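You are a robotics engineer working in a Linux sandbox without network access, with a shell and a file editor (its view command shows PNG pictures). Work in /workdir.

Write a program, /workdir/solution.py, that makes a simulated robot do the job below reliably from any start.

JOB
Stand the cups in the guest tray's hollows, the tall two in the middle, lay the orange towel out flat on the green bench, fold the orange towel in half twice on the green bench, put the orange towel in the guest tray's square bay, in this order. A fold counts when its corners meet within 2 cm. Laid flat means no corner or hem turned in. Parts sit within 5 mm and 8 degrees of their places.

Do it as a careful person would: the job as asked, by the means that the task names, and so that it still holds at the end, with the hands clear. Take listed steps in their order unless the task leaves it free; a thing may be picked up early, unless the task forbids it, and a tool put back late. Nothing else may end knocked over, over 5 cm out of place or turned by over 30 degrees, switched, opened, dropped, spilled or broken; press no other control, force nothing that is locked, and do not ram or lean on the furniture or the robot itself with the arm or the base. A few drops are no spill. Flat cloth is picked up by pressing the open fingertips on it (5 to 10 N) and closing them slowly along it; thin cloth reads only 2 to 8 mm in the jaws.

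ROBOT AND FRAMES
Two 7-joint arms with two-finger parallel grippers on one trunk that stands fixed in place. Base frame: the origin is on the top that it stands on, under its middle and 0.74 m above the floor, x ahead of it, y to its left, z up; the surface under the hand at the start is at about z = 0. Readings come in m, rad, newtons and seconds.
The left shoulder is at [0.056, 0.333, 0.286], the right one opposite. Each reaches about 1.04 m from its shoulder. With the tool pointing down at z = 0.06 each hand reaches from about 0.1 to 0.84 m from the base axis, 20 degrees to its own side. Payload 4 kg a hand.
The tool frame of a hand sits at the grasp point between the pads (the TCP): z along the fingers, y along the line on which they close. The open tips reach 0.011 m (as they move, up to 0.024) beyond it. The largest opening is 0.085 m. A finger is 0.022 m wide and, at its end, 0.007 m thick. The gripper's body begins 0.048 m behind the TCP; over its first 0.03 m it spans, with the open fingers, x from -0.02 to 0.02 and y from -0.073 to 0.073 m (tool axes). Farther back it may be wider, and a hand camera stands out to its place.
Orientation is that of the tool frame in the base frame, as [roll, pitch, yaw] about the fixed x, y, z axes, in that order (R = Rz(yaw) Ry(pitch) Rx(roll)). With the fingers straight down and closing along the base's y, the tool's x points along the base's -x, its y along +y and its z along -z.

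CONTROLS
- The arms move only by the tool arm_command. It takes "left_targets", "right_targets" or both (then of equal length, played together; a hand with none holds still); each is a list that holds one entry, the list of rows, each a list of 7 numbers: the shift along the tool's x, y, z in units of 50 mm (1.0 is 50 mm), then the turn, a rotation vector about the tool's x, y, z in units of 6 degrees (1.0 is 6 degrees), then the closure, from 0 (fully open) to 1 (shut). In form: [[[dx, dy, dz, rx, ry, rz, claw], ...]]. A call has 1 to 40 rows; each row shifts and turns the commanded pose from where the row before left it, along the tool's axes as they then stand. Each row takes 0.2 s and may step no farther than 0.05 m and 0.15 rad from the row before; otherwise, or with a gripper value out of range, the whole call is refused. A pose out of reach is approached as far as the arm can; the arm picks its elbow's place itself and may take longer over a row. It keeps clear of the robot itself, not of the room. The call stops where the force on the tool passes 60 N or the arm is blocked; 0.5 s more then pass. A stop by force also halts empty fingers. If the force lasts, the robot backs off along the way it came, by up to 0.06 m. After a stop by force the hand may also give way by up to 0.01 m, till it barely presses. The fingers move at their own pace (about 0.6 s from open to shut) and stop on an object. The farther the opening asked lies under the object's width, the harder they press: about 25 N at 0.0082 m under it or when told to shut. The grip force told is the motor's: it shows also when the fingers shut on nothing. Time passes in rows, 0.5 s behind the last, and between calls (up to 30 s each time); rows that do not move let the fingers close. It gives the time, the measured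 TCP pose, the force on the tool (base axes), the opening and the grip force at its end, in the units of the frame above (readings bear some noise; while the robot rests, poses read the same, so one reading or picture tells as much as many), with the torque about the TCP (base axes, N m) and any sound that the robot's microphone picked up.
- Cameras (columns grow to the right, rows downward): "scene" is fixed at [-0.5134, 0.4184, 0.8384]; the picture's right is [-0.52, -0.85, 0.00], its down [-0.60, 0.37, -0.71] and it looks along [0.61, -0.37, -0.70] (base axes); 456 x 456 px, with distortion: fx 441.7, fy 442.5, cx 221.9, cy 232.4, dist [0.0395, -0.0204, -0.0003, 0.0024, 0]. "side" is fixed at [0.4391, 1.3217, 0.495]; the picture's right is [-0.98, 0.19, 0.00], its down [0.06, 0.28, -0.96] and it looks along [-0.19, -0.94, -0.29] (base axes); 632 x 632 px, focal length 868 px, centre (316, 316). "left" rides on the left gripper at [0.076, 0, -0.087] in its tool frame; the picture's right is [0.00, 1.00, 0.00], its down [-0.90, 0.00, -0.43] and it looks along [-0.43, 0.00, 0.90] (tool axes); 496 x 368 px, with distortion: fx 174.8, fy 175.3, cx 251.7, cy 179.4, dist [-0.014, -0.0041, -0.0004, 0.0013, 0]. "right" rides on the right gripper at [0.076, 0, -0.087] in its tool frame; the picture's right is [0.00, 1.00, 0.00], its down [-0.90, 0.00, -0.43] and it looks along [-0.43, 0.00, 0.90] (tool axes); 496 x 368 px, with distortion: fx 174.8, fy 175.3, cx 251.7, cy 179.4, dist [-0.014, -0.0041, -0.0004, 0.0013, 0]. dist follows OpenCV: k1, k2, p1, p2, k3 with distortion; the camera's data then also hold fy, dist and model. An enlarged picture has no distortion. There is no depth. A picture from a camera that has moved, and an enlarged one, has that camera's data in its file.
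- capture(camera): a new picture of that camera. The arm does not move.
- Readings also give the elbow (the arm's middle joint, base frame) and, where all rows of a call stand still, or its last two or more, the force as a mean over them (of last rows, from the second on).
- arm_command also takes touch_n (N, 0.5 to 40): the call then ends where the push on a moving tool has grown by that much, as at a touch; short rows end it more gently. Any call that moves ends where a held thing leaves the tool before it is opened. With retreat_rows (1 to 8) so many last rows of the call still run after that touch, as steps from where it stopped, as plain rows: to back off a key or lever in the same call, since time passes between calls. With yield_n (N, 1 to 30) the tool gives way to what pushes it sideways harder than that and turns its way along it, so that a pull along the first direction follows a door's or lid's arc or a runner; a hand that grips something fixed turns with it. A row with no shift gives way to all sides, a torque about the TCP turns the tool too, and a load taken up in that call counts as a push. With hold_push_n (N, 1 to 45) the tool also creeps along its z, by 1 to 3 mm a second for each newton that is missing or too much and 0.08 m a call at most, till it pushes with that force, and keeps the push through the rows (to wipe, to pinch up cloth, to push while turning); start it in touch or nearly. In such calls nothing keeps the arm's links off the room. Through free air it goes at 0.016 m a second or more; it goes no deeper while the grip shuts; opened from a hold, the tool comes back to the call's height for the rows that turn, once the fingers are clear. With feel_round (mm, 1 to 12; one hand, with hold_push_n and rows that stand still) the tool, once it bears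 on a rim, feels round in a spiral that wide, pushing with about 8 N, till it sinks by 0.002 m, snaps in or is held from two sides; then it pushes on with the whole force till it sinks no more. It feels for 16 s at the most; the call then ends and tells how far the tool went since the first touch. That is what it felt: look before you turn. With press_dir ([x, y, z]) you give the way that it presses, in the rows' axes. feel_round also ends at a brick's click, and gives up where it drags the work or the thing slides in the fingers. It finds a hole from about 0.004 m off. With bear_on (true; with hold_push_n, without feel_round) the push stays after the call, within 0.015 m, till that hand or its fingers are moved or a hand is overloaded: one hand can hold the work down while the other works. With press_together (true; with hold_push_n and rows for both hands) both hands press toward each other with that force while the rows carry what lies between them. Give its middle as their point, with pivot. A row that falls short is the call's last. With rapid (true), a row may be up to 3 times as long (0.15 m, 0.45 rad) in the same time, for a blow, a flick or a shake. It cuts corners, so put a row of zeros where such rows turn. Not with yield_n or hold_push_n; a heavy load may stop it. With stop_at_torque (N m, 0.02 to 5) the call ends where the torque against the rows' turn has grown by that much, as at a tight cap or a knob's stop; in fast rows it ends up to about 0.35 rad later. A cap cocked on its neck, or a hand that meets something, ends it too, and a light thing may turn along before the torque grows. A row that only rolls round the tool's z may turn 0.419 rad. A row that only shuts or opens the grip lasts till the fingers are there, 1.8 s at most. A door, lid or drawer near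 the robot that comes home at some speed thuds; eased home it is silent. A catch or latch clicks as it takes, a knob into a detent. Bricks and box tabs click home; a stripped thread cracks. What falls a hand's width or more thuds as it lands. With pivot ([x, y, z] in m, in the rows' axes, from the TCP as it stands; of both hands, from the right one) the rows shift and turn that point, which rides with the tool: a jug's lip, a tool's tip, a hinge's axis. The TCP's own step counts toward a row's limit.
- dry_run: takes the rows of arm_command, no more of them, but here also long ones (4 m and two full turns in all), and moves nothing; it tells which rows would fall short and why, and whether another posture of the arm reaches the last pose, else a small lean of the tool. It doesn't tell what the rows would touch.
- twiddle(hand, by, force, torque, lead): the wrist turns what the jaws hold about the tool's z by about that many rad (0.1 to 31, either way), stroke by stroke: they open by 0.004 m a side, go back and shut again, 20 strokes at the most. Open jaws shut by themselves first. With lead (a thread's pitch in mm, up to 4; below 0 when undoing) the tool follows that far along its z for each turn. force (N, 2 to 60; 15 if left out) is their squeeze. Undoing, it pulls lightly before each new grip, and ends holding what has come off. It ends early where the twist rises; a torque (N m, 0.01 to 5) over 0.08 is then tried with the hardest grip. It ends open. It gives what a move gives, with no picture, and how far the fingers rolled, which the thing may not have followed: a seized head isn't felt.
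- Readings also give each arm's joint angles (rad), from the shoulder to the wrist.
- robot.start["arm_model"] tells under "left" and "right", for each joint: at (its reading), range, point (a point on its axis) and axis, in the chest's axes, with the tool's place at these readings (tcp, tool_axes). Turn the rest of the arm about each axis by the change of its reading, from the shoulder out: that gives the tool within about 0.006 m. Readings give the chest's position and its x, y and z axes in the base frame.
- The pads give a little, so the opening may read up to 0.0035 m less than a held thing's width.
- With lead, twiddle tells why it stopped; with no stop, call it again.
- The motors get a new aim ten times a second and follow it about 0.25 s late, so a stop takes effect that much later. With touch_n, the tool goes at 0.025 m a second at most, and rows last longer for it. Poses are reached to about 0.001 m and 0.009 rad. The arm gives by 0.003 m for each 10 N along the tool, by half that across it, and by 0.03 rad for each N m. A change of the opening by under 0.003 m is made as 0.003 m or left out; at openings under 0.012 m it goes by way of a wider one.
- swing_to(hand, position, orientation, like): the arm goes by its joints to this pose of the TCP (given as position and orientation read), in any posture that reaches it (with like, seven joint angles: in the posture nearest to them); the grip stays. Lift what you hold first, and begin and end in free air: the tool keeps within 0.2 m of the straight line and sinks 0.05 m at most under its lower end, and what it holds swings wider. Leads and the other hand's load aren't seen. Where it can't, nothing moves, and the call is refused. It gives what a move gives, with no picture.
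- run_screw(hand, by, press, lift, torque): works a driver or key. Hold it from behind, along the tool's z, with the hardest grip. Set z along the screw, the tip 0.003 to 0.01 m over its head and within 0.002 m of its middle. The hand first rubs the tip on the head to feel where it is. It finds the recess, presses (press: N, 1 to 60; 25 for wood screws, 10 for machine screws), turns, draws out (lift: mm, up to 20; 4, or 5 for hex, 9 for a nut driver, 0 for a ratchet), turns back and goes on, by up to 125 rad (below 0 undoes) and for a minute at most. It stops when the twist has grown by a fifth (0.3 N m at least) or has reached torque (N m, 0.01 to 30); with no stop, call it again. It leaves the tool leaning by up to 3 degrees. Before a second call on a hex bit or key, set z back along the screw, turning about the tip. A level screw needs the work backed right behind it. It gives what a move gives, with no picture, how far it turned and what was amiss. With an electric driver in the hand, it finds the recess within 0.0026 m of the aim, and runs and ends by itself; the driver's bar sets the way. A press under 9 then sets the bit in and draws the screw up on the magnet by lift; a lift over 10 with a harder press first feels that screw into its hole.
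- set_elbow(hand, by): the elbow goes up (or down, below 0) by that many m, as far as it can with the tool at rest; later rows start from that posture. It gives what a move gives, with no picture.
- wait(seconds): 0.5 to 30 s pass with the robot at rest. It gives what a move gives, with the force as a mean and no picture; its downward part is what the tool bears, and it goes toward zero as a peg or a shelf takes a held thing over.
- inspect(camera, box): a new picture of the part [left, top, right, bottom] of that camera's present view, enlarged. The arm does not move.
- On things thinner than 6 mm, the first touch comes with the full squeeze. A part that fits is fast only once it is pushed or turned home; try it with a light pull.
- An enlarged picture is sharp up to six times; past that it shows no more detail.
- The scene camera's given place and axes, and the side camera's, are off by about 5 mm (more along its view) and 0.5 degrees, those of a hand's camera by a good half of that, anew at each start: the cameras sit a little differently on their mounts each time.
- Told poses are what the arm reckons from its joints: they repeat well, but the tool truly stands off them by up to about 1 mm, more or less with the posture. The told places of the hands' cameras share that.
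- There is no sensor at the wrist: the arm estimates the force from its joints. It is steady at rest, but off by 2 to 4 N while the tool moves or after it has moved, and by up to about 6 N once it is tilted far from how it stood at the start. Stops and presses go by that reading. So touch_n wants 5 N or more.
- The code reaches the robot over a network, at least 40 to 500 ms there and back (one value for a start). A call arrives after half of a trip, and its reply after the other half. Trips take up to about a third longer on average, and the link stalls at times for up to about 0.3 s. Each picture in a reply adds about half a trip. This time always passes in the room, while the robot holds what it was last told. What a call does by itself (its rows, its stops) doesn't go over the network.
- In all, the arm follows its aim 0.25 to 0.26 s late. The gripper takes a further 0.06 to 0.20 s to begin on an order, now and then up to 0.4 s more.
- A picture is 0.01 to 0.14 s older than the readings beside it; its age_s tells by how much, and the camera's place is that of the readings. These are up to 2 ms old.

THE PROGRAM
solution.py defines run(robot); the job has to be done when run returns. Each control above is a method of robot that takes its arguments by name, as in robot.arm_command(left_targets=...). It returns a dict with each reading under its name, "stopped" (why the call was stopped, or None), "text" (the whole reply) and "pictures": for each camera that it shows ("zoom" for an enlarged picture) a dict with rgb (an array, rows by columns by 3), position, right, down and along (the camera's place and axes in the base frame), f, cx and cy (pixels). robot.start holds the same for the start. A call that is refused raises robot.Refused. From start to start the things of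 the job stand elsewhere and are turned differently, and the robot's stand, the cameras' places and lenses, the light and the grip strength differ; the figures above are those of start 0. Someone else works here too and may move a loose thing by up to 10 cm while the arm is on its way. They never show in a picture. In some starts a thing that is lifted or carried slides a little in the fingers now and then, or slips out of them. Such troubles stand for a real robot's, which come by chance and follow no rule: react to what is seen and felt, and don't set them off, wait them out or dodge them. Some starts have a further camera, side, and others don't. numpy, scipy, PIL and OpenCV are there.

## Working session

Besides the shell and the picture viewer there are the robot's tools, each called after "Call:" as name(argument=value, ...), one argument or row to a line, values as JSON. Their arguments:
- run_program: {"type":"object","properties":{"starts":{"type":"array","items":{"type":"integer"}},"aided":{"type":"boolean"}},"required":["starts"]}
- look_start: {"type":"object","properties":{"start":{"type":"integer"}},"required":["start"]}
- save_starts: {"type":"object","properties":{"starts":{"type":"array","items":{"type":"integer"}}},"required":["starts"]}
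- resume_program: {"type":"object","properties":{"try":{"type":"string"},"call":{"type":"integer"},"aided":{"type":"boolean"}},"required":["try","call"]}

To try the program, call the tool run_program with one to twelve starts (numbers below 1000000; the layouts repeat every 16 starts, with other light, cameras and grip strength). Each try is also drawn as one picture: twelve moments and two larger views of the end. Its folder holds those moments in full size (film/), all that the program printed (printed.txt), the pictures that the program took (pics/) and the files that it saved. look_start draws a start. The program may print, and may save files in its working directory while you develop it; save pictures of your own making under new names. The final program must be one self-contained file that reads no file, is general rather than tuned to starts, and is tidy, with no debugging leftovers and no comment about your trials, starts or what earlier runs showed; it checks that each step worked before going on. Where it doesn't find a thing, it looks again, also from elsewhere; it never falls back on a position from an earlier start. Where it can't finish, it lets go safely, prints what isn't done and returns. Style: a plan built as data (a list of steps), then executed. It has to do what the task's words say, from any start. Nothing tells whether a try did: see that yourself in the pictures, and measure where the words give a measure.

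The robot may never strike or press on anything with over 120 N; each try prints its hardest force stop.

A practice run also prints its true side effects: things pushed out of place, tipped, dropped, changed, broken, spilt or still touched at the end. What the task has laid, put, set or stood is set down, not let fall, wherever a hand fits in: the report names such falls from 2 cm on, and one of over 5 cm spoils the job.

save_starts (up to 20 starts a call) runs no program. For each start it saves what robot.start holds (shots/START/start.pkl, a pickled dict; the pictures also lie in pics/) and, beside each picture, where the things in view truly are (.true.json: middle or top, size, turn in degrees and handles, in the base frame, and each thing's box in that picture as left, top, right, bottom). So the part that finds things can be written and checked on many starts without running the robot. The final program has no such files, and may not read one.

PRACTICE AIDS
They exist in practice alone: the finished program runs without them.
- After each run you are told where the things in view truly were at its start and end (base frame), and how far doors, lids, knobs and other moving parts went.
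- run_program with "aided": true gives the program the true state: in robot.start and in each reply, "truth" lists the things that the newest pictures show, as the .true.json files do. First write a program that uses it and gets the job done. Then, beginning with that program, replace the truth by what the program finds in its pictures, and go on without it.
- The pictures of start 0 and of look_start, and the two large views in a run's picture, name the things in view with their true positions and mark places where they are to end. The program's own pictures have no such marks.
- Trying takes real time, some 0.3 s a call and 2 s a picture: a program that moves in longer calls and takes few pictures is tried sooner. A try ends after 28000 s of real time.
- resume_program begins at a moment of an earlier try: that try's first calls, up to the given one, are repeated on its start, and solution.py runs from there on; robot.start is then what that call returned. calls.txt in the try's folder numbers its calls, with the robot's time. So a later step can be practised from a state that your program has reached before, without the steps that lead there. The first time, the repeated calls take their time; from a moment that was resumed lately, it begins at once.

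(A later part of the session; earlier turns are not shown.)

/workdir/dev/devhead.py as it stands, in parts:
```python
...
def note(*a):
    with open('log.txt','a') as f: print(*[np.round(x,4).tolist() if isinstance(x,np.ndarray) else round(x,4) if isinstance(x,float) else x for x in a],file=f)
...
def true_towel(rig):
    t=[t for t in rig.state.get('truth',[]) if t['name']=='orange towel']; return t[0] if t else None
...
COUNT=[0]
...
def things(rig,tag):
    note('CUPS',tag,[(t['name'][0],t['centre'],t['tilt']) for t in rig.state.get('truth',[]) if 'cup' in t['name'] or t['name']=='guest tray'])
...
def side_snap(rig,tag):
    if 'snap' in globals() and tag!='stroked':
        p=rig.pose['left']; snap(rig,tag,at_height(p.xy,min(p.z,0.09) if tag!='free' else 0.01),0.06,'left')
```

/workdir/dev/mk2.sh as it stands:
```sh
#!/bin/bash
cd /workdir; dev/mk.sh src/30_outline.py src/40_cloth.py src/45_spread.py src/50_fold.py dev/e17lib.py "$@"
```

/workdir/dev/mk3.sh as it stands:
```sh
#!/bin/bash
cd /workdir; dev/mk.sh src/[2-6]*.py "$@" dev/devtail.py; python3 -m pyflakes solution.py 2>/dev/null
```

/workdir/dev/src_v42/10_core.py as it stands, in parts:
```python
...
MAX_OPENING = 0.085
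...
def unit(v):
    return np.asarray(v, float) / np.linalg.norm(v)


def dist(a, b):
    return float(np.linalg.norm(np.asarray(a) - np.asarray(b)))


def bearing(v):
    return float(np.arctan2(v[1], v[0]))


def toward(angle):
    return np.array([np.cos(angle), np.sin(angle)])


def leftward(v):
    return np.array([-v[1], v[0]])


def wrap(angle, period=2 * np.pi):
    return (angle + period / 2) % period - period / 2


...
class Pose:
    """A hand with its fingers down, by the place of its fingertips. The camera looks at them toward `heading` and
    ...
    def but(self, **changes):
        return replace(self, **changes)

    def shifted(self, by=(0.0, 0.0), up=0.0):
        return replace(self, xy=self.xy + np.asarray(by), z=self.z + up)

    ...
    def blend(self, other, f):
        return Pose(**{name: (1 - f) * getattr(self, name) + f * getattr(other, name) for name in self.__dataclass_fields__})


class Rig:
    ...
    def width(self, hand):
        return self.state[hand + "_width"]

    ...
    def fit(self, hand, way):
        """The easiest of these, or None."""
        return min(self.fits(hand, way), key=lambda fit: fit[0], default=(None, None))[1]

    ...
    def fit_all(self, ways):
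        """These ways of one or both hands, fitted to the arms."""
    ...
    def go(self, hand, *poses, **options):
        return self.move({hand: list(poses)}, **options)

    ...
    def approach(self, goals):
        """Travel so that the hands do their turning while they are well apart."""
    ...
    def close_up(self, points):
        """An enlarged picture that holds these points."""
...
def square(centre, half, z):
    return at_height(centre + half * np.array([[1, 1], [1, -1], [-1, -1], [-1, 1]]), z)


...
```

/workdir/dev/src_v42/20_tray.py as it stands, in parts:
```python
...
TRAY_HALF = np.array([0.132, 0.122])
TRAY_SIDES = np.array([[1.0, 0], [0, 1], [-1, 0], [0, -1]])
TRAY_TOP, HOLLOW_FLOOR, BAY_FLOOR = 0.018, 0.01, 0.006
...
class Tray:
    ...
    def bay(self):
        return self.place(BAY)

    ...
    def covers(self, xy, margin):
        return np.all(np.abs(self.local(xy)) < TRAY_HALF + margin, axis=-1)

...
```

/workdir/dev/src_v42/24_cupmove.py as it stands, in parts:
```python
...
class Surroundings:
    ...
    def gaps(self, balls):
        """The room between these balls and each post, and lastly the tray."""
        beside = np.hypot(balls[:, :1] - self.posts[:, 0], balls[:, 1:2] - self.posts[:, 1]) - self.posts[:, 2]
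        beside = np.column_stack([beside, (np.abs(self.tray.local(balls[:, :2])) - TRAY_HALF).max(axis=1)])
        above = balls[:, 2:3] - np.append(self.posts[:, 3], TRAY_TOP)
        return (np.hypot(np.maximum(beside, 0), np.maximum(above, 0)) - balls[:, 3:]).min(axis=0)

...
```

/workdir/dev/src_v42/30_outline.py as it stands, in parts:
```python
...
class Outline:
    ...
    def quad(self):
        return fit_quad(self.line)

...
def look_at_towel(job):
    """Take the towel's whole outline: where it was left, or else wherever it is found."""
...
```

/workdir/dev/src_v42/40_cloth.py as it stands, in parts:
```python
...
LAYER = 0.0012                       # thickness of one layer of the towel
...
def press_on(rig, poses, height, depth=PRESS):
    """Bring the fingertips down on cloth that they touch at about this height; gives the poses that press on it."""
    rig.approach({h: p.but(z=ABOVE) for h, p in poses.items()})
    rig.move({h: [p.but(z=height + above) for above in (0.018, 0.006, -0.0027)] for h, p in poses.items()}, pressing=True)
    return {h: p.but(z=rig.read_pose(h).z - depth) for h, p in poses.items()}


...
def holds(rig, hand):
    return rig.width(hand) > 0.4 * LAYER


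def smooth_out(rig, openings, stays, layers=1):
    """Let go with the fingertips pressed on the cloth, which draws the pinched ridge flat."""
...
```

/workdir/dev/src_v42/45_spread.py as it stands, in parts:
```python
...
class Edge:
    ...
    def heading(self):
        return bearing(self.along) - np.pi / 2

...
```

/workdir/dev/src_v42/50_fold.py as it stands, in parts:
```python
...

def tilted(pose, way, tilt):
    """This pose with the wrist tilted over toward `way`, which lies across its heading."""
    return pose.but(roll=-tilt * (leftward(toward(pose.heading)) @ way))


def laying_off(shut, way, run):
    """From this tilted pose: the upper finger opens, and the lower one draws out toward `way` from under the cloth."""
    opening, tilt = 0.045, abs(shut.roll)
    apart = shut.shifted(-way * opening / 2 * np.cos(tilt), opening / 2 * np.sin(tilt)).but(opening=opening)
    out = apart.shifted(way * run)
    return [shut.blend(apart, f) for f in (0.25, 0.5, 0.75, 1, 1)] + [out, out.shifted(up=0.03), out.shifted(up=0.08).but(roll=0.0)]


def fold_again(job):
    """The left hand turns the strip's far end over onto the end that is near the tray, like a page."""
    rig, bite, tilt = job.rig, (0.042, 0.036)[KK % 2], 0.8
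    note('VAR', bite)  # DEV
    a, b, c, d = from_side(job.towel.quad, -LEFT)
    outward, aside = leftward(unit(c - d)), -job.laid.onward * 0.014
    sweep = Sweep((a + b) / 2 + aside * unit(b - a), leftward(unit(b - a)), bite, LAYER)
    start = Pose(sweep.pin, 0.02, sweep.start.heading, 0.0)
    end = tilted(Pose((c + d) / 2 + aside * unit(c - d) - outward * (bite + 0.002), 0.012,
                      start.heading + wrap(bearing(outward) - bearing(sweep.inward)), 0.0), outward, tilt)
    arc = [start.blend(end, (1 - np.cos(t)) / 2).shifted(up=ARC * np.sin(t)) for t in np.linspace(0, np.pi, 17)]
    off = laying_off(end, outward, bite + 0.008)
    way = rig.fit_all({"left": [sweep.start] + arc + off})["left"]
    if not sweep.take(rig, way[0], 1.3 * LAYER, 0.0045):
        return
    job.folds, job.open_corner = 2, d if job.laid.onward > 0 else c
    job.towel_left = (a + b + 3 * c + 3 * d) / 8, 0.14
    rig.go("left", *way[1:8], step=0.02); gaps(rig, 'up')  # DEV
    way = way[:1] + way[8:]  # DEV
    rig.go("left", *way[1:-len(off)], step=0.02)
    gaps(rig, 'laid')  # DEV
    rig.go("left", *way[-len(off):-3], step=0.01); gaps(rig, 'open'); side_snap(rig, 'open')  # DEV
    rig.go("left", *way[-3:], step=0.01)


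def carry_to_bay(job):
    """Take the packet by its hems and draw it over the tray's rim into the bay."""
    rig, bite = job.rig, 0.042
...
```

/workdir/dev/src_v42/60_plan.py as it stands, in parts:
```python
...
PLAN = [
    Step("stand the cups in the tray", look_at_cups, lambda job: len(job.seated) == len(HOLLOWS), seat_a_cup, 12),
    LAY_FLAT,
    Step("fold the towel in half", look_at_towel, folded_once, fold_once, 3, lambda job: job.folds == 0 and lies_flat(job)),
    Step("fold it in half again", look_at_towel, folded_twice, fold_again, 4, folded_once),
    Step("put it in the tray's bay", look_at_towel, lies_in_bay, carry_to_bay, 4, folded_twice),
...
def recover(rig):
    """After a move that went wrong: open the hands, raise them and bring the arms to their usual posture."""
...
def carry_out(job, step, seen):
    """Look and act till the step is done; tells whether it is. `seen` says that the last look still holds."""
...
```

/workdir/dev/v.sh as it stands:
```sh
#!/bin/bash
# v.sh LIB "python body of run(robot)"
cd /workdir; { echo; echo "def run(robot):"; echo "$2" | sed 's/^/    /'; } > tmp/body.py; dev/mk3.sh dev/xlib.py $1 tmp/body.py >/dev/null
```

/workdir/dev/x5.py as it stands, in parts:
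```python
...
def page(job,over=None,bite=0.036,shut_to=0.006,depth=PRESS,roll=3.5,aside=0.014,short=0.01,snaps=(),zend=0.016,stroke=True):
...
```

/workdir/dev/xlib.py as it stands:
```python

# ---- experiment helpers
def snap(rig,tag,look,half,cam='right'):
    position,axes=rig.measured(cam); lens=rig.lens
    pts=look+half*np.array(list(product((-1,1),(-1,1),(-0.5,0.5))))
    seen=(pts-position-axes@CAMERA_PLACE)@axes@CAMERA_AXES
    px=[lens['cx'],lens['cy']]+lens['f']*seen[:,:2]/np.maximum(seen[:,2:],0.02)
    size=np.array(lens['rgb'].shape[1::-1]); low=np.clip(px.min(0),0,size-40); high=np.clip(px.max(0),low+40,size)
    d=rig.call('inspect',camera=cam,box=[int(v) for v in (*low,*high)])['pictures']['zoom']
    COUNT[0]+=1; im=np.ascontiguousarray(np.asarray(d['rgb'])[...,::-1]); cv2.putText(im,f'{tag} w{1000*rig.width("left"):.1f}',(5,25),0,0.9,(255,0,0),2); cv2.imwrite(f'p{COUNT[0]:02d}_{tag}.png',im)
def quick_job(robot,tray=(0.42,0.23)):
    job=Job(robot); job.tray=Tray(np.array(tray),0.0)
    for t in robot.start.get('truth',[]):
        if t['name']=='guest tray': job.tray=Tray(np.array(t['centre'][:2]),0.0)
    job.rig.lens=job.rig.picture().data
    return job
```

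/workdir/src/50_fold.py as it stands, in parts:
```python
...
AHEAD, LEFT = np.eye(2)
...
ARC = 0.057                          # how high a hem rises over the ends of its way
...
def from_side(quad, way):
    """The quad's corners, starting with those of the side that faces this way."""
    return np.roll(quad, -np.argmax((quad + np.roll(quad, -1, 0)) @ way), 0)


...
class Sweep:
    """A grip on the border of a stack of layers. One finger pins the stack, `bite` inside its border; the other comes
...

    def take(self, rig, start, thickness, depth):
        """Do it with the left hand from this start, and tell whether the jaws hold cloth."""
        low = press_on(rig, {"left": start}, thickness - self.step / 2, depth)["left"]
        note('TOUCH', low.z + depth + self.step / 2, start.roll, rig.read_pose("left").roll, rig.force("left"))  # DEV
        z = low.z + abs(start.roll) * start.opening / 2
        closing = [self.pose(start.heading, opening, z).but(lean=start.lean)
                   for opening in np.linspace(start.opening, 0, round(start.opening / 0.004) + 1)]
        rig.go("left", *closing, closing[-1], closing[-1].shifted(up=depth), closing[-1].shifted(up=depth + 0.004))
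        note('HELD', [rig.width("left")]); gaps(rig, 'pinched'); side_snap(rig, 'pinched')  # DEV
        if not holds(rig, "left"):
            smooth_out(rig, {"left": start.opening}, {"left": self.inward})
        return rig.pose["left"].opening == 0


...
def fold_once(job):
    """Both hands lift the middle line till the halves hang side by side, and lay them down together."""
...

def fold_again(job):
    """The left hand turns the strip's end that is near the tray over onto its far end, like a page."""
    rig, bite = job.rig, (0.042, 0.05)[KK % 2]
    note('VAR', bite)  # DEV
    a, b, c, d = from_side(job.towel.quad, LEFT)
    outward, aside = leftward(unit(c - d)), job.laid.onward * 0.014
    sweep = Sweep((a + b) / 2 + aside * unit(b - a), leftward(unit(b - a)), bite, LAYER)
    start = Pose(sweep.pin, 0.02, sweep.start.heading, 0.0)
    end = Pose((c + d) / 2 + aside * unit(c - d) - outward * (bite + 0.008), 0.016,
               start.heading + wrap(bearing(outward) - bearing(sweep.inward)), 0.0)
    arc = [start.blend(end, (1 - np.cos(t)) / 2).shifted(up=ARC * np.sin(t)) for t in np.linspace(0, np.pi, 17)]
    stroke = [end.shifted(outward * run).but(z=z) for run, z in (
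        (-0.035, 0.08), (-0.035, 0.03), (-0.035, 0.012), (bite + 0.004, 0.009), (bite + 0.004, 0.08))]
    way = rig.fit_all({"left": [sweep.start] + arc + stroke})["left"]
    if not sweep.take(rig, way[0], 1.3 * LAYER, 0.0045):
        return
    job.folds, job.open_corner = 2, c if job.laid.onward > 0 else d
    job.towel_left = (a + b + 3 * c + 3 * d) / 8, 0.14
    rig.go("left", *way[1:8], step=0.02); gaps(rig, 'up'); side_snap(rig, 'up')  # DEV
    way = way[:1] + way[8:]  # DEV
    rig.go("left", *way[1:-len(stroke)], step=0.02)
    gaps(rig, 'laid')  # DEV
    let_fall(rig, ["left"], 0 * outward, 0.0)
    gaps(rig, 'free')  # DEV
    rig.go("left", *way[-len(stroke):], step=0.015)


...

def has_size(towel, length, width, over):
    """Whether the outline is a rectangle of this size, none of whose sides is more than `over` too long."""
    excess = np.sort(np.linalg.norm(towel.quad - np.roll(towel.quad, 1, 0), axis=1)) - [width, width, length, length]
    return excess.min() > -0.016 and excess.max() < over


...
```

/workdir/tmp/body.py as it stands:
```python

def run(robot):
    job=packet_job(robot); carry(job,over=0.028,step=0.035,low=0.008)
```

```bash
cd /workdir && dev/v.sh dev/x10.py "job=packet_job(robot); carry(job,aside=0.025)"
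```

```text
(no output)
```

Call:
resume_program(
  try="041_start10",
  call=53,
  aided=true,
)

```text
start 10: the program ran to its end; ended at 176 s after 13 calls; force stops 0; side effects: none; picture: runs/046_start10/film.png
truly, at the start (base frame, m): low tasting cup middle [0.24, 0.305, 0.014], turned 94.0 degrees; tall aroma cup middle [0.233, 0.245, 0.025], turned -179.0 degrees; tall aroma cup middle [0.215, 0.121, 0.025], turned -152.0 degrees; low tasting cup middle [0.048, 0.151, 0.014], turned 37.0 degrees; orange towel middle [0.375, -0.149, 0.015], its own corners [[0.401, -0.065, 0.002], [0.353, -0.127, 0.001], [0.272, -0.215, 0.001], [0.48, -0.139, 0.002]], 24% lying open; green bench top [0.345, -0.195, 0.0], turned -90.0 degrees; guest tray's square bay top [0.452, 0.23, 0.006], turned -90.0 degrees; guest tray middle [0.42, 0.23, 0.009], turned -90.0 degrees
truly, at the end (base frame, m): low tasting cup middle [0.24, 0.305, 0.014], turned 94.0 degrees; tall aroma cup middle [0.233, 0.245, 0.025], turned -179.0 degrees; tall aroma cup middle [0.215, 0.121, 0.025], turned -152.0 degrees; low tasting cup middle [0.048, 0.151, 0.014], turned 37.0 degrees; orange towel middle [0.461, 0.225, 0.011], its own corners [[0.524, 0.17, 0.014], [0.526, 0.156, 0.007], [0.53, 0.157, 0.009], [0.525, 0.167, 0.013]], 26% lying open; green bench top [0.345, -0.195, 0.0], turned -90.0 degrees; guest tray's square bay top [0.452, 0.23, 0.006], turned -90.0 degrees; guest tray middle [0.42, 0.23, 0.009], turned -90.0 degrees; folded teal t-shirt middle [0.33, -0.61, 0.031], turned -89.0 degrees; folded teal t-shirt middle [0.34, -0.606, 0.01], turned -91.0 degrees; red tape gun middle [0.254, 0.552, 0.029], turned 5.0 degrees; teal t-shirt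 middle [0.629, -0.624, 0.032], its own corners (two of the hem, then the upper outer ends) [[0.611, -0.685, 0.007], [0.605, -0.625, 0.006], [0.609, -0.542, 0.006], [0.662, -0.693, 0.006]], the middle of its top edge [0.649, -0.57, 0.011], 22% lying open; bamboo basket middle [0.62, -0.63, 0.03], turned -90.0 degrees
```

```bash
cd /workdir && dev/v.sh dev/x10.py "job=packet_job(robot); carry(job,rel='tilt',early=1,tilt=0.8,over=0.036)"
```

```text
(no output)
```

Call:
resume_program(
  try="041_start10",
  call=53,
  aided=true,
)

```text
start 10: the program ran to its end; ended at 179 s after 13 calls; force stops 0; side effects: none; picture: runs/047_start10/film.png
truly, at the start (base frame, m): low tasting cup middle [0.24, 0.305, 0.014], turned 94.0 degrees; tall aroma cup middle [0.233, 0.245, 0.025], turned -179.0 degrees; tall aroma cup middle [0.215, 0.121, 0.025], turned -152.0 degrees; low tasting cup middle [0.048, 0.151, 0.014], turned 37.0 degrees; orange towel middle [0.375, -0.149, 0.015], its own corners [[0.401, -0.065, 0.002], [0.353, -0.127, 0.001], [0.272, -0.215, 0.001], [0.48, -0.139, 0.002]], 24% lying open; green bench top [0.345, -0.195, 0.0], turned -90.0 degrees; guest tray's square bay top [0.452, 0.23, 0.006], turned -90.0 degrees; guest tray middle [0.42, 0.23, 0.009], turned -90.0 degrees
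truly, at the end (base frame, m): low tasting cup middle [0.24, 0.305, 0.014], turned 94.0 degrees; tall aroma cup middle [0.233, 0.245, 0.025], turned -179.0 degrees; tall aroma cup middle [0.215, 0.121, 0.025], turned -152.0 degrees; low tasting cup middle [0.048, 0.151, 0.014], turned 37.0 degrees; orange towel middle [0.452, 0.218, 0.011], its own corners [[0.513, 0.163, 0.015], [0.512, 0.14, 0.007], [0.516, 0.143, 0.012], [0.513, 0.158, 0.013]], 27% lying open; green bench top [0.345, -0.195, 0.0], turned -90.0 degrees; guest tray's square bay top [0.452, 0.23, 0.006], turned -90.0 degrees; guest tray middle [0.42, 0.23, 0.009], turned -90.0 degrees; folded teal t-shirt middle [0.33, -0.61, 0.031], turned -89.0 degrees; folded teal t-shirt middle [0.34, -0.606, 0.01], turned -91.0 degrees; red tape gun middle [0.254, 0.552, 0.029], turned 5.0 degrees; teal t-shirt middle [0.629, -0.624, 0.032], its own corners (two of the hem, then the upper outer ends) [[0.611, -0.685, 0.007], [0.605, -0.625, 0.006], [0.609, -0.542, 0.006], [0.662, -0.693, 0.006]], the middle of its top edge [0.649, -0.57, 0.011], 22% lying open; bamboo basket middle [0.62, -0.63, 0.03], turned -90.0 degrees
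```

```bash
cd /workdir && dev/v.sh dev/x10.py "job=packet_job(robot); carry(job,over=0.028,step=0.035,low=0.008)"
```

```text
(no output)
```

Call:
resume_program(
  try="041_start10",
  call=53,
  aided=true,
)

```text
start 10: the program ran to its end; ended at 174 s after 13 calls; force stops 0; side effects: none; picture: runs/048_start10/film.png
truly, at the start (base frame, m): low tasting cup middle [0.24, 0.305, 0.014], turned 94.0 degrees; tall aroma cup middle [0.233, 0.245, 0.025], turned -179.0 degrees; tall aroma cup middle [0.215, 0.121, 0.025], turned -152.0 degrees; low tasting cup middle [0.048, 0.151, 0.014], turned 37.0 degrees; orange towel middle [0.375, -0.149, 0.015], its own corners [[0.401, -0.065, 0.002], [0.353, -0.127, 0.001], [0.272, -0.215, 0.001], [0.48, -0.139, 0.002]], 24% lying open; green bench top [0.345, -0.195, 0.0], turned -90.0 degrees; guest tray's square bay top [0.452, 0.23, 0.006], turned -90.0 degrees; guest tray middle [0.42, 0.23, 0.009], turned -90.0 degrees
truly, at the end (base frame, m): low tasting cup middle [0.24, 0.305, 0.014], turned 94.0 degrees; tall aroma cup middle [0.233, 0.245, 0.025], turned -179.0 degrees; tall aroma cup middle [0.215, 0.121, 0.025], turned -152.0 degrees; low tasting cup middle [0.048, 0.151, 0.014], turned 37.0 degrees; orange towel middle [0.456, 0.222, 0.011], its own corners [[0.516, 0.165, 0.014], [0.518, 0.147, 0.007], [0.522, 0.152, 0.011], [0.518, 0.163, 0.013]], 26% lying open; green bench top [0.345, -0.195, 0.0], turned -90.0 degrees; guest tray's square bay top [0.452, 0.23, 0.006], turned -90.0 degrees; guest tray middle [0.42, 0.23, 0.009], turned -90.0 degrees; folded teal t-shirt middle [0.33, -0.61, 0.031], turned -89.0 degrees; folded teal t-shirt middle [0.34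, -0.606, 0.01], turned -91.0 degrees; red tape gun middle [0.254, 0.552, 0.029], turned 5.0 degrees; teal t-shirt middle [0.629, -0.624, 0.032], its own corners (two of the hem, then the upper outer ends) [[0.611, -0.685, 0.007], [0.605, -0.625, 0.006], [0.609, -0.542, 0.006], [0.662, -0.693, 0.006]], the middle of its top edge [0.649, -0.57, 0.011], 22% lying open; bamboo basket middle [0.62, -0.63, 0.03], turned -90.0 degrees
```

```bash
cd /workdir; python3 dev/trk.py 045,046,047,048;  python3 dev/rs.py 4 400 045 046 047 048 >/dev/null
```

```text
045_start10
  2        [483, -219, 1] [5, -2, 3] [-2, 6, 7] [-2, 9, 9] top 0.018 gap 14/13
    SIZE [140, 140, 136, 139] [7, 1, 4, 3]
    VAR 0.02 0.04 0.016 open 0.0 0 0.015
    HELD [0.006]
  pinched  [484, -222, 1] [4, -2, 3] [-1, 7, 7] [-2, 10, 8] top 0.022 gap 14/13
  up       [513, -50, 1] [3, -2, 4] [-1, 15, 5] [-2, 16, 7] top 0.056 gap 19/19
  over     [514, 16, 1] [4, -2, 4] [0, 15, 6] [-1, 17, 7] top 0.056 gap 20/20
  laid     [512, 149, 7] [4, 0, 5] [1, 19, 5] [0, 22, 8] top 0.033 gap 23/22
  open     [512, 150, 7] [4, 0, 5] [1, 19, 5] [0, 22, 8] top 0.024 gap 23/22
  free     [512, 150, 7] [4, 0, 5] [1, 19, 5] [0, 22, 8] top 0.024 gap 23/22
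046_start10
  2        [483, -219, 1] [5, -2, 3] [-2, 6, 7] [-2, 9, 9] top 0.018 gap 14/13
    SIZE [140, 140, 136, 139] [7, 1, 4, 3]
    VAR 0.028 0.04 0.016 open 0.025 0 0.015
    HELD [0.004]
  pinched  [478, -224, 1] [4, -3, 2] [-1, 6, 6] [-1, 9, 7] top 0.026 gap 14/13
  up       [523, -38, 1] [4, -2, 2] [-1, 6, 6] [-2, 9, 8] top 0.056 gap 14/13
  over     [527, 30, 1] [5, -1, 1] [-1, 7, 5] [-2, 10, 6] top 0.056 gap 14/13
  laid     [526, 155, 7] [4, 1, 2] [-1, 11, 5] [-2, 14, 7] top 0.033 gap 16/14
  open     [526, 156, 7] [4, 1, 2] [-1, 11, 6] [-2, 14, 7] top 0.03 gap 16/14
  free     [526, 156, 7] [4, 1, 2] [-1, 11, 6] [-2, 14, 7] top 0.03 gap 16/14
047_start10
  2        [483, -219, 1] [5, -2, 3] [-2, 6, 7] [-2, 9, 9] top 0.018 gap 14/13
    SIZE [140, 140, 136, 139] [7, 1, 4, 3]
    VAR 0.028 0.036 0.016 tilt 0.0 1 0.015
    HELD [0.0045]
  pinched  [474, -227, 1] [4, -2, 1] [-1, 5, 5] [-1, 8, 6] top 0.023 gap 12/11
  up       [510, -53, 1] [3, -1, 2] [-1, 11, 6] [-1, 14, 7] top 0.048 gap 16/16
  over     [514, 15, 1] [4, -1, 3] [0, 13, 6] [0, 17, 7] top 0.049 gap 19/18
  laid     [512, 140, 7] [4, 3, 5] [1, 19, 6] [1, 23, 8] top 0.029 gap 24/23
  open     [512, 140, 7] [4, 3, 5] [1, 18, 6] [1, 23, 8] top 0.026 gap 24/23
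  free     [512, 140, 7] [4, 3, 5] [1, 18, 6] [1, 23, 8] top 0.026 gap 24/23
048_start10
  2        [483, -219, 1] [5, -2, 3] [-2, 6, 7] [-2, 9, 9] top 0.018 gap 14/13
    SIZE [140, 141, 138, 139] [7, 2, 3, 3]
    VAR 0.028 0.028 0.016 open 0.0 0 0.035
    HELD [0.004]
  pinched  [475, -225, 1] [4, -3, 1] [-1, 4, 4] [-1, 7, 6] top 0.022 gap 12/11
  up       [510, -50, 1] [5, -2, 1] [1, 7, 5] [0, 10, 7] top 0.044 gap 14/13
  over     [518, 18, 1] [5, 1, 2] [0, 13, 5] [-1, 15, 7] top 0.044 gap 17/15
  laid     [518, 146, 7] [4, 5, 4] [0, 16, 6] [-2, 18, 7] top 0.032 gap 19/18
  open     [518, 147, 7] [4, 5, 4] [0, 16, 6] [-2, 18, 7] top 0.029 gap 19/18
  free     [518, 147, 7] [4, 5, 4] [0, 16, 6] [-2, 18, 7] top 0.029 gap 19/18
```

```bash
cd /workdir && cat dev/passes.py; for r in 041 042; do for k in 0 1 5 6 8 14; do [ -d runs/${r}_start$k ] && { echo == $r $k; grep -E "^AREA|^EDGE|HANGOUT|TROUBLE" runs/${r}_start$k/log.txt | cut -c1-130 | sed 's/{.*//' | paste -sd' ' | sed 's/AREA/\n AREA/g'; }; done; done; diff dev/src_v41/45_spread.py src/45_spread.py; diff dev/src_v41/40_cloth.py src/40_cloth.py
```

```text
import sys,re,ast,glob,numpy as np
run=sys.argv[1]
for k in sys.argv[2].split(','):
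    print('==',k); last=''
    for l in open(f'/workdir/runs/{run}_start{k}/log.txt'):
        if l.startswith('EDGE'):
            l=l.replace('np.float64','').replace('array','')
            P=re.findall(r'xy=\(\[(.*?)\]\).*?heading=\(?([-\d.e]+).*?lean=\(?([-\d.e]+)',l)
            print(' ',l.split()[1],*[f"{np.round([float(x) for x in p[0].split(',')],3).tolist()} h{np.degrees(float(p[1])):.0f} lean{np.degrees(float(p[2])):.0f} |" for p in P],end=' ')
        if l.startswith('HELD'): print(l.strip(),end=' ')
        if l.startswith('TOWEL released'): print('ends',re.findall(r'\| \w (\[.*?\])',last),'\n     ',l.strip()[15:])
        if l.startswith('  t'): last=l
== 041 0

 AREA 0.0175 [0.0216, 0.1501, 0.1737, 0.1837] [0.0304, 0.0351, 0.0103, 0.045] 0.24 EDGE False 0.029  
 AREA 0.0203 [0.0515, 0.1759, 0.2104, 0.2041] [0.0464, 0.0373, 0.0354, 0.0155] 0.28 EDGE False 0.0308  
 AREA 0.0548 [0.1778, 0.2314, 0.2462, 0.2572] [0.0073, 0.0114, 0.0123, 0.0089] 0.72 EDGE False 0.0465  
 AREA 0.0728 [0.2646, 0.2693, 0.2688, 0.2584] [0.009, 0.0035, 0.0003, 0.0004] 0.97 EDGE True 0.0652  
 AREA 0.0739 [0.2685, 0.2713, 0.2613, 0.2666] [0.0055, 0.0058, -0.001, 0.0044] 0.97
== 041 1

 AREA 0.017 [0.0453, 0.1399, 0.1717, 0.1781] [0.0162, 0.034, 0.005, 0.0166] 0.23 EDGE False 0.0244  
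 AREA 0.0578 [0.27, 0.2147, 0.249, 0.2055] [-0.0009, 0.0051, -0.0035, 0.0151] 0.75 EDGE True 0.0641  
 AREA 0.0762 [0.2715, 0.2724, 0.2709, 0.2726] [0.0022, -0.0032, 0.0001, 0.002] 0.99
== 041 5

 AREA 0.0173 [0.0463, 0.1567, 0.1789, 0.1617] [0.0196, 0.0425, -0.0143, 0.0149] 0.24 EDGE False 0.0263  
 AREA 0.0583 [0.2099, 0.2597, 0.2151, 0.2682] [0.0032, 0.0048, -0.0117, -0.0018] 0.78 EDGE True 0.0646  
 AREA 0.0746 [0.2655, 0.267, 0.2696, 0.2696] [-0.001, 0.0067, -0.0017, 0.004] 1.0
== 041 6

 AREA 0.0164 [0.181, 0.0595, 0.1208, 0.1582] [0.0099, 0.0142, 0.0285, 0.0359] 0.24 EDGE False 0.0347  
 AREA 0.0555 [0.265, 0.1999, 0.2494, 0.197] [-0.0023, 0.0026, 0.0045, 0.0443] 0.74 EDGE True 0.0586  
 AREA 0.0725 [0.2571, 0.2658, 0.2651, 0.2586] [0.0069, 0.0055, 0.0083, 0.0078] 0.97 EDGE True 0.0643  
 AREA 0.0714 [0.2529, 0.2657, 0.2647, 0.2573] [0.0062, 0.0064, 0.0102, 0.0068] 0.95 EDGE True 0.0655  
 AREA 0.072 [0.2667, 0.2549, 0.2651, 0.2633] [0.0061, 0.0034, 0.0056, 0.0038] 0.97 EDGE True 0.0597  
 AREA 0.071 [0.2534, 0.2631, 0.259, 0.2655] [0.0025, 0.0041, 0.0087, 0.0072] 0.96 EDGE True 0.0625  
 AREA 0.0721 [0.2595, 0.2649, 0.2616, 0.2689] [0.0022, 0.0034, 0.0087, 0.0002] 0.96
== 041 8

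 AREA 0.0182 [0.014, 0.1425, 0.2107, 0.2043] [0.0361, 0.0354, 0.0072, 0.0026] 0.25 EDGE False 0.0242  
 AREA 0.0494 [0.1861, 0.2018, 0.2466, 0.2156] [0.0006, 0.0294, 0.0233, 0.0308] 0.66 EDGE False 0.0395  
 AREA 0.073 [0.2689, 0.2632, 0.2637, 0.264] [-0.0004, 0.0059, 0.01, 0.0064] 0.97
== 042 0

 AREA 0.0175 [0.0233, 0.1541, 0.1731, 0.1831] [0.0293, 0.0336, 0.0029, 0.0404] 0.24 EDGE False 0.0275  
 AREA 0.0201 [0.0787, 0.2036, 0.2138, 0.2031] [0.0129, 0.0211, 0.031, 0.0174] 0.28 EDGE False 0.0354  
 AREA 0.0471 [0.1915, 0.2432, 0.2573, 0.1592] [0.0147, 0.0154, 0.019, 0.0152] 0.62 EDGE False 0.052  
 AREA 0.0665 [0.2278, 0.2651, 0.2676, 0.2256] [0.0353, 0.0136, 0.0066, 0.0194] 0.88 EDGE True 0.0633  
 AREA 0.0727 [0.2695, 0.2515, 0.2538, 0.2661] [0.0096, 0.0038, 0.0381, 0.0037] 0.97 EDGE False 0.0977  
 AREA 0.0459 [0.0933, 0.3284, 0.145, 0.194] [0.0601, 0.0884, 0.0833, 0.0551] 0.59 EDGE False 0.0755  
 AREA 0.0554 [0.2311, 0.1281, 0.2893, 0.2682] [0.0075, 0.0219, 0.0899, 0.0131] 0.72 EDGE True 0.0533  
 AREA 0.0703 [0.2648, 0.2637, 0.2495, 0.2386] [0.0023, 0.0015, 0.0498, 0.008] 0.93
== 042 1

 AREA 0.017 [0.0453, 0.1399, 0.1711, 0.1786] [0.0185, 0.0312, -0.0031, 0.0171] 0.23 EDGE False 0.023  
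 AREA 0.052 [0.2496, 0.2037, 0.2211, 0.2069] [0.007, 0.0181, 0.0296, 0.0281] 0.67 EDGE False 0.0937  
 AREA 0.0358 [0.3155, 0.1409, 0.1967, 0.0802] [0.0571, 0.0658, 0.0611, 0.0424] 0.46 EDGE False 0.0391  
 AREA 0.045 [0.2351, 0.3056, 0.0503, 0.2656] [0.0199, 0.0284, 0.0182, 0.0359] 0.58 EDGE False 0.0459  
 AREA 0.0703 [0.2521, 0.2615, 0.2472, 0.2716] [0.0115, -0.0013, 0.0339, -0.0257] 0.91 EDGE False 0.0992  
 AREA 0.0746 [0.2636, 0.2632, 0.2642, 0.2697] [0.0022, -0.0004, 0.0367, 0.0032] 0.97 EDGE True 0.0471  
 AREA 0.0722 [0.2568, 0.261, 0.2629, 0.252] [0.0404, 0.008, 0.012, 0.0027] 0.94 EDGE True 0.0637  
 AREA 0.074 [0.2554, 0.2633, 0.2677, 0.2604] [0.0408, 0.0073, 0.01, 0.001] 0.96
== 042 5

 AREA 0.0173 [0.0461, 0.1551, 0.1787, 0.1649] [0.0208, 0.0415, -0.0174, 0.0148] 0.24 EDGE False 0.0238  
 AREA 0.0195 [0.0319, 0.191, 0.1941, 0.1772] [0.0213, 0.0379, -0.0141, 0.0117] 0.28 EDGE False 0.0494  
 AREA 0.0579 [0.2664, 0.2136, 0.2534, 0.1975] [0.0015, 0.0028, 0.0032, 0.0495] 0.77 EDGE True 0.0629  
 AREA 0.0748 [0.2657, 0.2693, 0.2679, 0.2686] [0.0001, 0.0159, -0.0018, 0.0048] 0.99 EDGE True 0.066  
 AREA 0.0748 [0.2648, 0.268, 0.2709, 0.2685] [-0.0006, 0.0164, -0.0029, 0.0064] 0.99 EDGE True 0.0343  
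 AREA 0.0742 [0.266, 0.2646, 0.2685, 0.2656] [0.0005, 0.0139, 0.0079, 0.0029] 0.98 EDGE True 0.0638  
 AREA 0.0745 [0.2669, 0.2635, 0.2679, 0.267] [0.0016, 0.013, 0.0057, 0.0036] 0.98 TROUBLE the camera does not get to the towel's corner
== 042 6

 AREA 0.0164 [0.1813, 0.0615, 0.121, 0.1585] [0.0094, 0.0128, 0.028, 0.0332] 0.24 EDGE False 0.0367  
 AREA 0.0588 [0.2655, 0.2216, 0.2532, 0.2056] [-0.0011, 0.0032, 0.0033, 0.0373] 0.77 EDGE True 0.0592  
 AREA 0.0728 [0.2699, 0.2634, 0.2695, 0.2628] [0.0012, -0.0001, 0.0025, 0.004] 0.98 EDGE True 0.0689  
 AREA 0.0727 [0.2611, 0.2716, 0.2642, 0.2666] [0.0021, 0.0019, 0.005, -0.0038] 0.97 EDGE True 0.0653  
 AREA 0.0722 [0.264, 0.269, 0.2587, 0.2617] [0.0029, 0.0055, 0.0077, -0.0009] 0.97 EDGE True 0.0628  
 AREA 0.0717 [0.2583, 0.2664, 0.2568, 0.2666] [0.0065, 0.0064, 0.01, -0.0001] 0.96 EDGE True 0.0632  
 AREA 0.0724 [0.2567, 0.266, 0.2647, 0.2636] [0.0074, 0.0047, 0.0061, 0.0039] 0.98 EDGE True 0.0658  
 AREA 0.0727 [0.2536, 0.2686, 0.2669, 0.2574] [0.0088, 0.0072, 0.0074, 0.004] 0.97
== 042 8

 AREA 0.0181 [0.0159, 0.1426, 0.2106, 0.2048] [0.0365, 0.0336, 0.0081, 0.0022] 0.25 EDGE False 0.0276  
 AREA 0.0596 [0.2646, 0.2097, 0.2688, 0.2087] [-0.0002, 0.0027, 0.0041, 0.0264] 0.8 EDGE True 0.0585  
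 AREA 0.0728 [0.2626, 0.2649, 0.2678, 0.2584] [0.0095, 0.0022, 0.0018, 0.0055] 0.97 EDGE True 0.0561  
 AREA 0.0716 [0.2622, 0.261, 0.2675, 0.2499] [0.0097, 0.0033, 0.0037, 0.0044] 0.95 EDGE True 0.0654  
 AREA 0.0703 [0.2376, 0.2685, 0.2605, 0.2691] [0.0015, 0.0067, 0.0039, 0.0169] 0.94 EDGE True 0.0635  
 AREA 0.0733 [0.2659, 0.2664, 0.2614, 0.268] [0.0037, 0.0059, 0.0029, 0.0066] 0.98 TROUBLE the camera does not get to the towel's corner
== 042 14

 AREA 0.0173 [0.0319, 0.1553, 0.1788, 0.1879] [0.0121, 0.0393, -0.0175, 0.0254] 0.24 EDGE False 0.0199  
 AREA 0.0611 [0.2177, 0.255, 0.2298, 0.2705] [0.0044, 0.0028, -0.0017, 0.0044] 0.79 EDGE True 0.0655  
 AREA 0.0759 [0.269, 0.2659, 0.2722, 0.2725] [0.0011, 0.0078, -0.0024, 0.0053] 0.98
```

```bash
cd /workdir && python3 - <<'EOF'
s=open('src/50_fold.py').read()
i=s.index('def fold_again(job):'); j=s.index('def has_size(')
new='''def tilted(pose, way, tilt):
    """This pose with the wrist tilted over toward `way`, which lies across its heading."""
    return pose.but(roll=-tilt * (leftward(toward(pose.heading)) @ way))


def laying_off(shut, way, run):
    """From this tilted pose: the upper finger opens, and the lower one draws out toward `way` from under the cloth."""
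    opening, tilt = 0.04, abs(shut.roll)
    apart = shut.shifted(-way * opening / 2 * np.cos(tilt), opening / 2 * np.sin(tilt)).but(opening=opening)
    out = apart.shifted(way * run)
    return [shut.blend(apart, f) for f in (0.25, 0.5, 0.75, 1, 1)] + [out, out.shifted(up=0.03), out.shifted(up=0.08).but(roll=0.0)]


def fold_again(job):
    """The left hand turns the strip's end that is near the tray over onto its far end, like a page."""
    rig, bite = job.rig, 0.042
    tilt, shift = (0.0, 0.8)[KK % 2], (0.014, 0.028)[KK // 2 % 2]
    note('VAR', tilt, shift)  # DEV
    a, b, c, d = from_side(job.towel.quad, LEFT)
    outward, aside = leftward(unit(c - d)), job.laid.onward * shift
    sweep = Sweep((a + b) / 2 + aside * unit(b - a), leftward(unit(b - a)), bite, LAYER)
    start = Pose(sweep.pin, 0.02, sweep.start.heading, 0.0)
    end = tilted(Pose((c + d) / 2 + aside * unit(c - d) - outward * (bite + (0.0 if tilt else 0.004)), 0.013 if tilt else 0.016,
                      start.heading + wrap(bearing(outward) - bearing(sweep.inward)), 0.0), outward, tilt)
    arc = [start.blend(end, (1 - np.cos(t)) / 2).shifted(up=ARC * np.sin(t)) for t in np.linspace(0, np.pi, 17)]
    apart = end.but(opening=0.03)
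    off = laying_off(end, outward, bite + 0.008) if tilt else [end.blend(apart, 0.5), apart, apart, apart.but(z=0.06), apart.but(z=0.09)]
    stroke = [end.shifted(outward * run).but(z=z, roll=0.0) for run, z in (
        (-0.035, 0.08), (-0.035, 0.03), (-0.035, 0.012), (bite + 0.004, 0.009), (bite + 0.004, 0.08))]
    way = rig.fit_all({"left": [sweep.start] + arc + off + stroke})["left"]
    if not sweep.take(rig, way[0], 1.3 * LAYER, 0.0045, 0.007):
        return
    job.folds, job.open_corner = 2, c if job.laid.onward > 0 else d
    job.towel_left = (a + b + 3 * c + 3 * d) / 8, 0.14
    rig.go("left", *way[1:1 + len(arc)], step=0.02)
    gaps(rig, 'laid'); side_snap(rig, 'laid')  # DEV
    rig.go("left", *way[1 + len(arc):-len(stroke)], step=0.012)
    gaps(rig, 'free')  # DEV
    rig.go("left", *way[-len(stroke):], step=0.015)


def comb(job, floor):
    """Pin the packet with one finger and slide the other out to its open corner, just over the layers."""
    rig, outward = job.rig, unit(job.open_corner - job.towel.centre)
    sweep = Sweep(job.open_corner - MAX_OPENING * outward, -outward, 0.0, -0.003)
    way = rig.fit_all({"left": [sweep.pose(sweep.start.heading, opening, 0.0) for opening in np.linspace(0.016, MAX_OPENING, 11)]})["left"]
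    low = press_on(rig, {"left": way[0]}, floor + 2.7 * LAYER + way[0].z, 0.002)["left"]
    way = [p.shifted(up=low.z - way[0].z) for p in way]
    rig.go("left", *way, *(way[-1].shifted(up=up) for up in (0.0, 0.002, 0.01, 0.04, 0.1)))


def carry_to_bay(job):
    """Take the packet by its fold and draw it over the tray's rim into the bay."""
    rig, bite = job.rig, 0.029
    shift = (0.025, 0.033, 0.04)[KK % 3]
    note('VAR', shift)  # DEV
    way = max(TRAY_SIDES @ job.tray.axes, key=lambda side: side @ LEFT)
    a, b, c, d = from_side(job.towel.quad, way)
    aside = job.laid.onward * shift
    sweep = Sweep((a + b) / 2 + aside * unit(b - a), leftward(unit(b - a)), bite, 2 * LAYER)
    lifted = Pose(sweep.pin + 0.02 * way, 0.015, sweep.start.heading, 0.0)
    end = Pose(job.tray.bay + way * (dist(a + b, c + d) / 4 - bite + 0.009) + 0.8 * aside * leftward(way), 0.016,
               lifted.heading + wrap(bearing(-way) - bearing(sweep.inward)), 0.0)
    rim = (end.xy - job.tray.centre) @ way + TRAY_HALF[1]
    apart = end.shifted(way * 0.012).but(opening=0.04)
    off = [end.blend(apart, 0.5), apart, apart, apart, apart.shifted(up=0.02), apart.shifted(up=0.08)]
    poses = rig.fit_all({"left": [sweep.start, lifted] + [end.shifted(-way * run).but(z=z) for run, z in (
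        (rim + 0.04, 0.04), (rim - 0.03, 0.04), (0.04, 0.028), (0, end.z))] + off})["left"]
    if not sweep.take(rig, poses[0], 2.7 * LAYER, 0.004, 0.008):
        return
    job.towel_left, job.open_corner = (job.tray.bay, 0.14), job.open_corner - job.towel.centre + job.tray.bay
    rig.go("left", *poses[1:], step=0.015)


def corner_views(job, floor):
    """Enlarged pictures of the packet's open corner, from aslant and outside."""
    rig, corner = job.rig, job.open_corner
    inward, pictures = bearing(job.towel.centre - corner), []
    for turn, back in ((0.0, -0.04), (-0.5, 0.07), (0.0, 0.07), (0.5, 0.07)):
        pose = Pose(corner - back * toward(inward + turn), 0.07, inward + turn)
        fits = [fit for fit in rig.fits("left", [pose]) if np.cos(fit[1][0].heading - inward) > 0]
        if fits:
            pose = min(fits, key=lambda fit: fit[0])[1][0]
            rig.go("left", pose) if pictures else rig.approach({"left": pose})
            pictures.append(rig.close_up(square(corner + 0.015 * toward(inward), 0.04, floor + 0.008)))
    return pictures


'''
s=s[:i]+new+s[j:]
s=s.replace("def take(self, rig, start, thickness, depth):","def take(self, rig, start, thickness, depth, most):")
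s=s.replace('''        if not holds(rig, "left"):
            smooth_out(rig, {"left": start.opening}, {"left": self.inward})''','''        if not holds(rig, "left") or rig.width("left") > most:
            smooth_out(rig, {"left": start.opening}, {"left": self.inward}, thickness / LAYER)''')
s=s.replace("closing[-1], closing[-1].shifted(up=depth), closing[-1].shifted(up=depth + 0.004))","closing[-1], closing[-1], closing[-1].shifted(up=depth), closing[-1].shifted(up=depth + 0.004))")
open('src/50_fold.py','w').write(s)
EOF
sed -n 8,45p src/50_fold.py
cat > dev/x9.py <<'EOF'

def find_corner(job):
    job.open_corner=job.towel.quad[np.argmin(np.linalg.norm(job.towel.quad-job.open_corner,axis=1))]
def cview(job,tag,z):
    find_corner(job); Ps=corner_views(job,z); COUNT[0]+=1
    d=dict(views=[dict(P.data) for P in Ps],truth=true_towel(job.rig),quad=job.towel.quad,line=job.towel.line,corner=job.open_corner,z=z,centre=job.towel.centre)
    pickle.dump(d,open(f'c{COUNT[0]:02d}_{tag}.pkl','wb')); cv2.imwrite(f'p{COUNT[0]:02d}_s-{tag}.png',np.asarray(Ps[-2].data['rgb'])[...,::-1]); gaps(job.rig,'viewed')
def to_fold1(robot,tries=7):
    job=quick_job(robot); recover(job.rig)
    if carry_out(job,replace(PLAN[1],tries=tries),False) or job.towel.area>0.07:
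        fold_once(job); look_at_towel(job)
        if job.folds==1: return job
def rest(job):
    for _ in range(3):
        if job.folds==1: fold_again(job); look_at_towel(job)
    if job.folds<2: return
    cview(job,'fold2',0.0); comb(job,0.0); gaps(job.rig,'combed'); look_at_towel(job); find_corner(job)
    for _ in range(3):
        if not job.tray.covers(job.towel.centre,0): carry_to_bay(job); look_at_towel(job)
    cview(job,'bay',BAY_FLOOR); comb(job,BAY_FLOOR); gaps(job.rig,'combed'); things(job.rig,'end')
EOF
cat dev/fk6.py | head -40; dev/v.sh dev/x9.py "job=to_fold1(robot)
if job: rest(job)"
```

```text
def from_side(quad, way):
    """The quad's corners, starting with those of the side that faces this way."""
    return np.roll(quad, -np.argmax((quad + np.roll(quad, -1, 0)) @ way), 0)


@dataclass
class Sweep:
    """A grip on the border of a stack of layers. One finger pins the stack, `bite` inside its border; the other comes
    down outside it, lower by `step`, and sweeps the border up against the first."""
    border: np.ndarray
    inward: np.ndarray
    bite: float
    step: float

    @property
    def pin(self):
        return self.border + self.bite * self.inward

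    @property
    def start(self):
        return self.pose(bearing(self.inward) + np.pi / 2, self.bite + CLEAR, 0.0)

    def pose(self, heading, opening, z):
        """The hand with its pinning finger at height z."""
        roll = self.step / (max(opening, 0.016) + 0.007)
        return Pose(self.pin - self.inward * opening / 2, z - roll * opening / 2, heading, opening,
                    roll=roll * (leftward(toward(heading)) @ self.inward))

    def take(self, rig, start, thickness, depth, most):
        """Do it with the left hand from this start, and tell whether the jaws hold cloth."""
        low = press_on(rig, {"left": start}, thickness - self.step / 2, depth)["left"]
        note('TOUCH', low.z + depth + self.step / 2, start.roll, rig.read_pose("left").roll, rig.force("left"))  # DEV
        z = low.z + abs(start.roll) * start.opening / 2
        closing = [self.pose(start.heading, opening, z).but(lean=start.lean)
                   for opening in np.linspace(start.opening, 0, round(start.opening / 0.004) + 1)]
        rig.go("left", *closing, closing[-1], closing[-1], closing[-1].shifted(up=depth), closing[-1].shifted(up=depth + 0.004))
import sys,os,glob; sys.path[:0]=['/workdir','/workdir/dev']; os.chdir('/workdir/tmp')
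import solution as S,fake,numpy as np
S.snap=lambda *a,**k:None
for k,on in ((10,-1),(0,1),(9,-1),(6,1),(11,-1)):
    open('log.txt','w').close(); S.KK=k
    V=lambda t:sorted(glob.glob(f'/workdir/runs/041_start{k}/v*_{t}.pkl'))
    tray={9:(0.37,0.38),6:(0.37,0.23),11:(0.42,0.28)}.get(k,(0.42,0.23))
    job=S.quick_job(fake.Fake(k,V('fold1')[:1]+V('fold2')[:1]*2+V('bay')[:1]*3),tray); job.folds=1; job.towel_left=job.work,0.18; job.laid=S.Laid(job.work,on,False)
    S.look_at_towel(job); S.rest(job)
    print(k,''.join(l[:50]+'\n' if len(l)>50 else l for l in open('log.txt') if not l.startswith(('TOWEL','GAPS')))[-3000:] if k==0 else [l for l in open('log.txt') if 'TROUB' in l])
```

```bash
cd /workdir && python3 dev/fk6.py 2>&1 | tail -50 | cut -c1-150
```

```text
10 []
0   t 2.9 arm | l [0.4353,0.3256,0.2514] F[0.0,0.0,0
  t 6.4 arm | l [0.45,-0.08,0.341] F[0.0,0.0,0.0] 
SIZE [139, 274, 137, 274] [5, 6, 2, 0]
VAR 0.0 0.014
  t 9.3 arm | l [0.4299,0.0428,0.1301] F[0.0,0.0,0
  t 10.8 arm | l [0.4299,0.0428,0.0184] F[0.0,0.0,
TOUCH -0.0011 -0.019 -0.019 [0.0, 0.0, 0.0]
  t 15.1 arm | l [0.4303,0.0156,0.0266] F[0.0,0.0,
HELD [0.009]
  t 17.8 arm | l [0.4299,0.0424,0.1005] F[0.0,0.0,
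  t 20.7 arm | l [0.4649,-0.0805,0.341] F[0.0,0.0,
SIZE [140, 138, 136, 139] [2, 1, 4, 5]
VAR 0.0 0.014
  t 23.6 arm | l [0.4318,-0.0943,0.1301] F[0.0,0.0
  t 25.1 arm | l [0.4318,-0.0943,0.0184] F[0.0,0.0
TOUCH -0.0011 -0.019 -0.019 [0.0, 0.0, 0.0]
  t 29.4 arm | l [0.4313,-0.1215,0.0266] F[0.0,0.0
HELD [0.009]
  t 32.1 arm | l [0.4318,-0.0947,0.1005] F[0.0,0.0
  t 35.0 arm | l [0.4562,-0.1402,0.341] F[0.0,0.0,
SIZE [140, 139, 136, 138] [3, 0, 3, 5]
VAR 0.0 0.014
  t 37.9 arm | l [0.4319,-0.0943,0.1301] F[0.0,0.0
  t 39.4 arm | l [0.4319,-0.0943,0.0184] F[0.0,0.0
TOUCH -0.0011 -0.019 -0.019 [0.0, 0.0, 0.0]
  t 43.7 arm | l [0.4314,-0.1214,0.0266] F[0.0,0.0
HELD [0.009]
  t 46.4 arm | l [0.4318,-0.0947,0.1005] F[0.0,0.0
  t 49.3 arm | l [0.4562,-0.1402,0.341] F[0.0,0.0,
  t 51.2 arm | l [0.44,-0.12,0.341] F[0.0,0.0,0.0]
  t 54.1 arm | l [0.4842,0.1883,0.341] F[0.0,0.0,0
SIZE [138, 167, 141, 150] [14, 6, 3, 11]
BAY [9, -5] [1, -5] 10

Traceback (most recent call last):
  File "/workdir/dev/fk6.py", line 9, in <module>
    S.look_at_towel(job); S.rest(job)
                          ~~~~~~^^^^^
  File "/workdir/solution.py", line 1720, in rest
    if job.folds==1: fold_again(job); look_at_towel(job)
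                     ~~~~~~~~~~^^^^^
  File "/workdir/solution.py", line 1519, in fold_again
    way = rig.fit_all({"left": [sweep.start] + arc + off + stroke})["left"]
          ~~~~~~~~~~~^^^^^^^^^^^^^^^^^^^^^^^^^^^^^^^^^^^^^^^^^^^^^^
  File "/workdir/solution.py", line 252, in fit_all
    raise Trouble("the hands do not get there")
solution.Trouble: the hands do not get there
```

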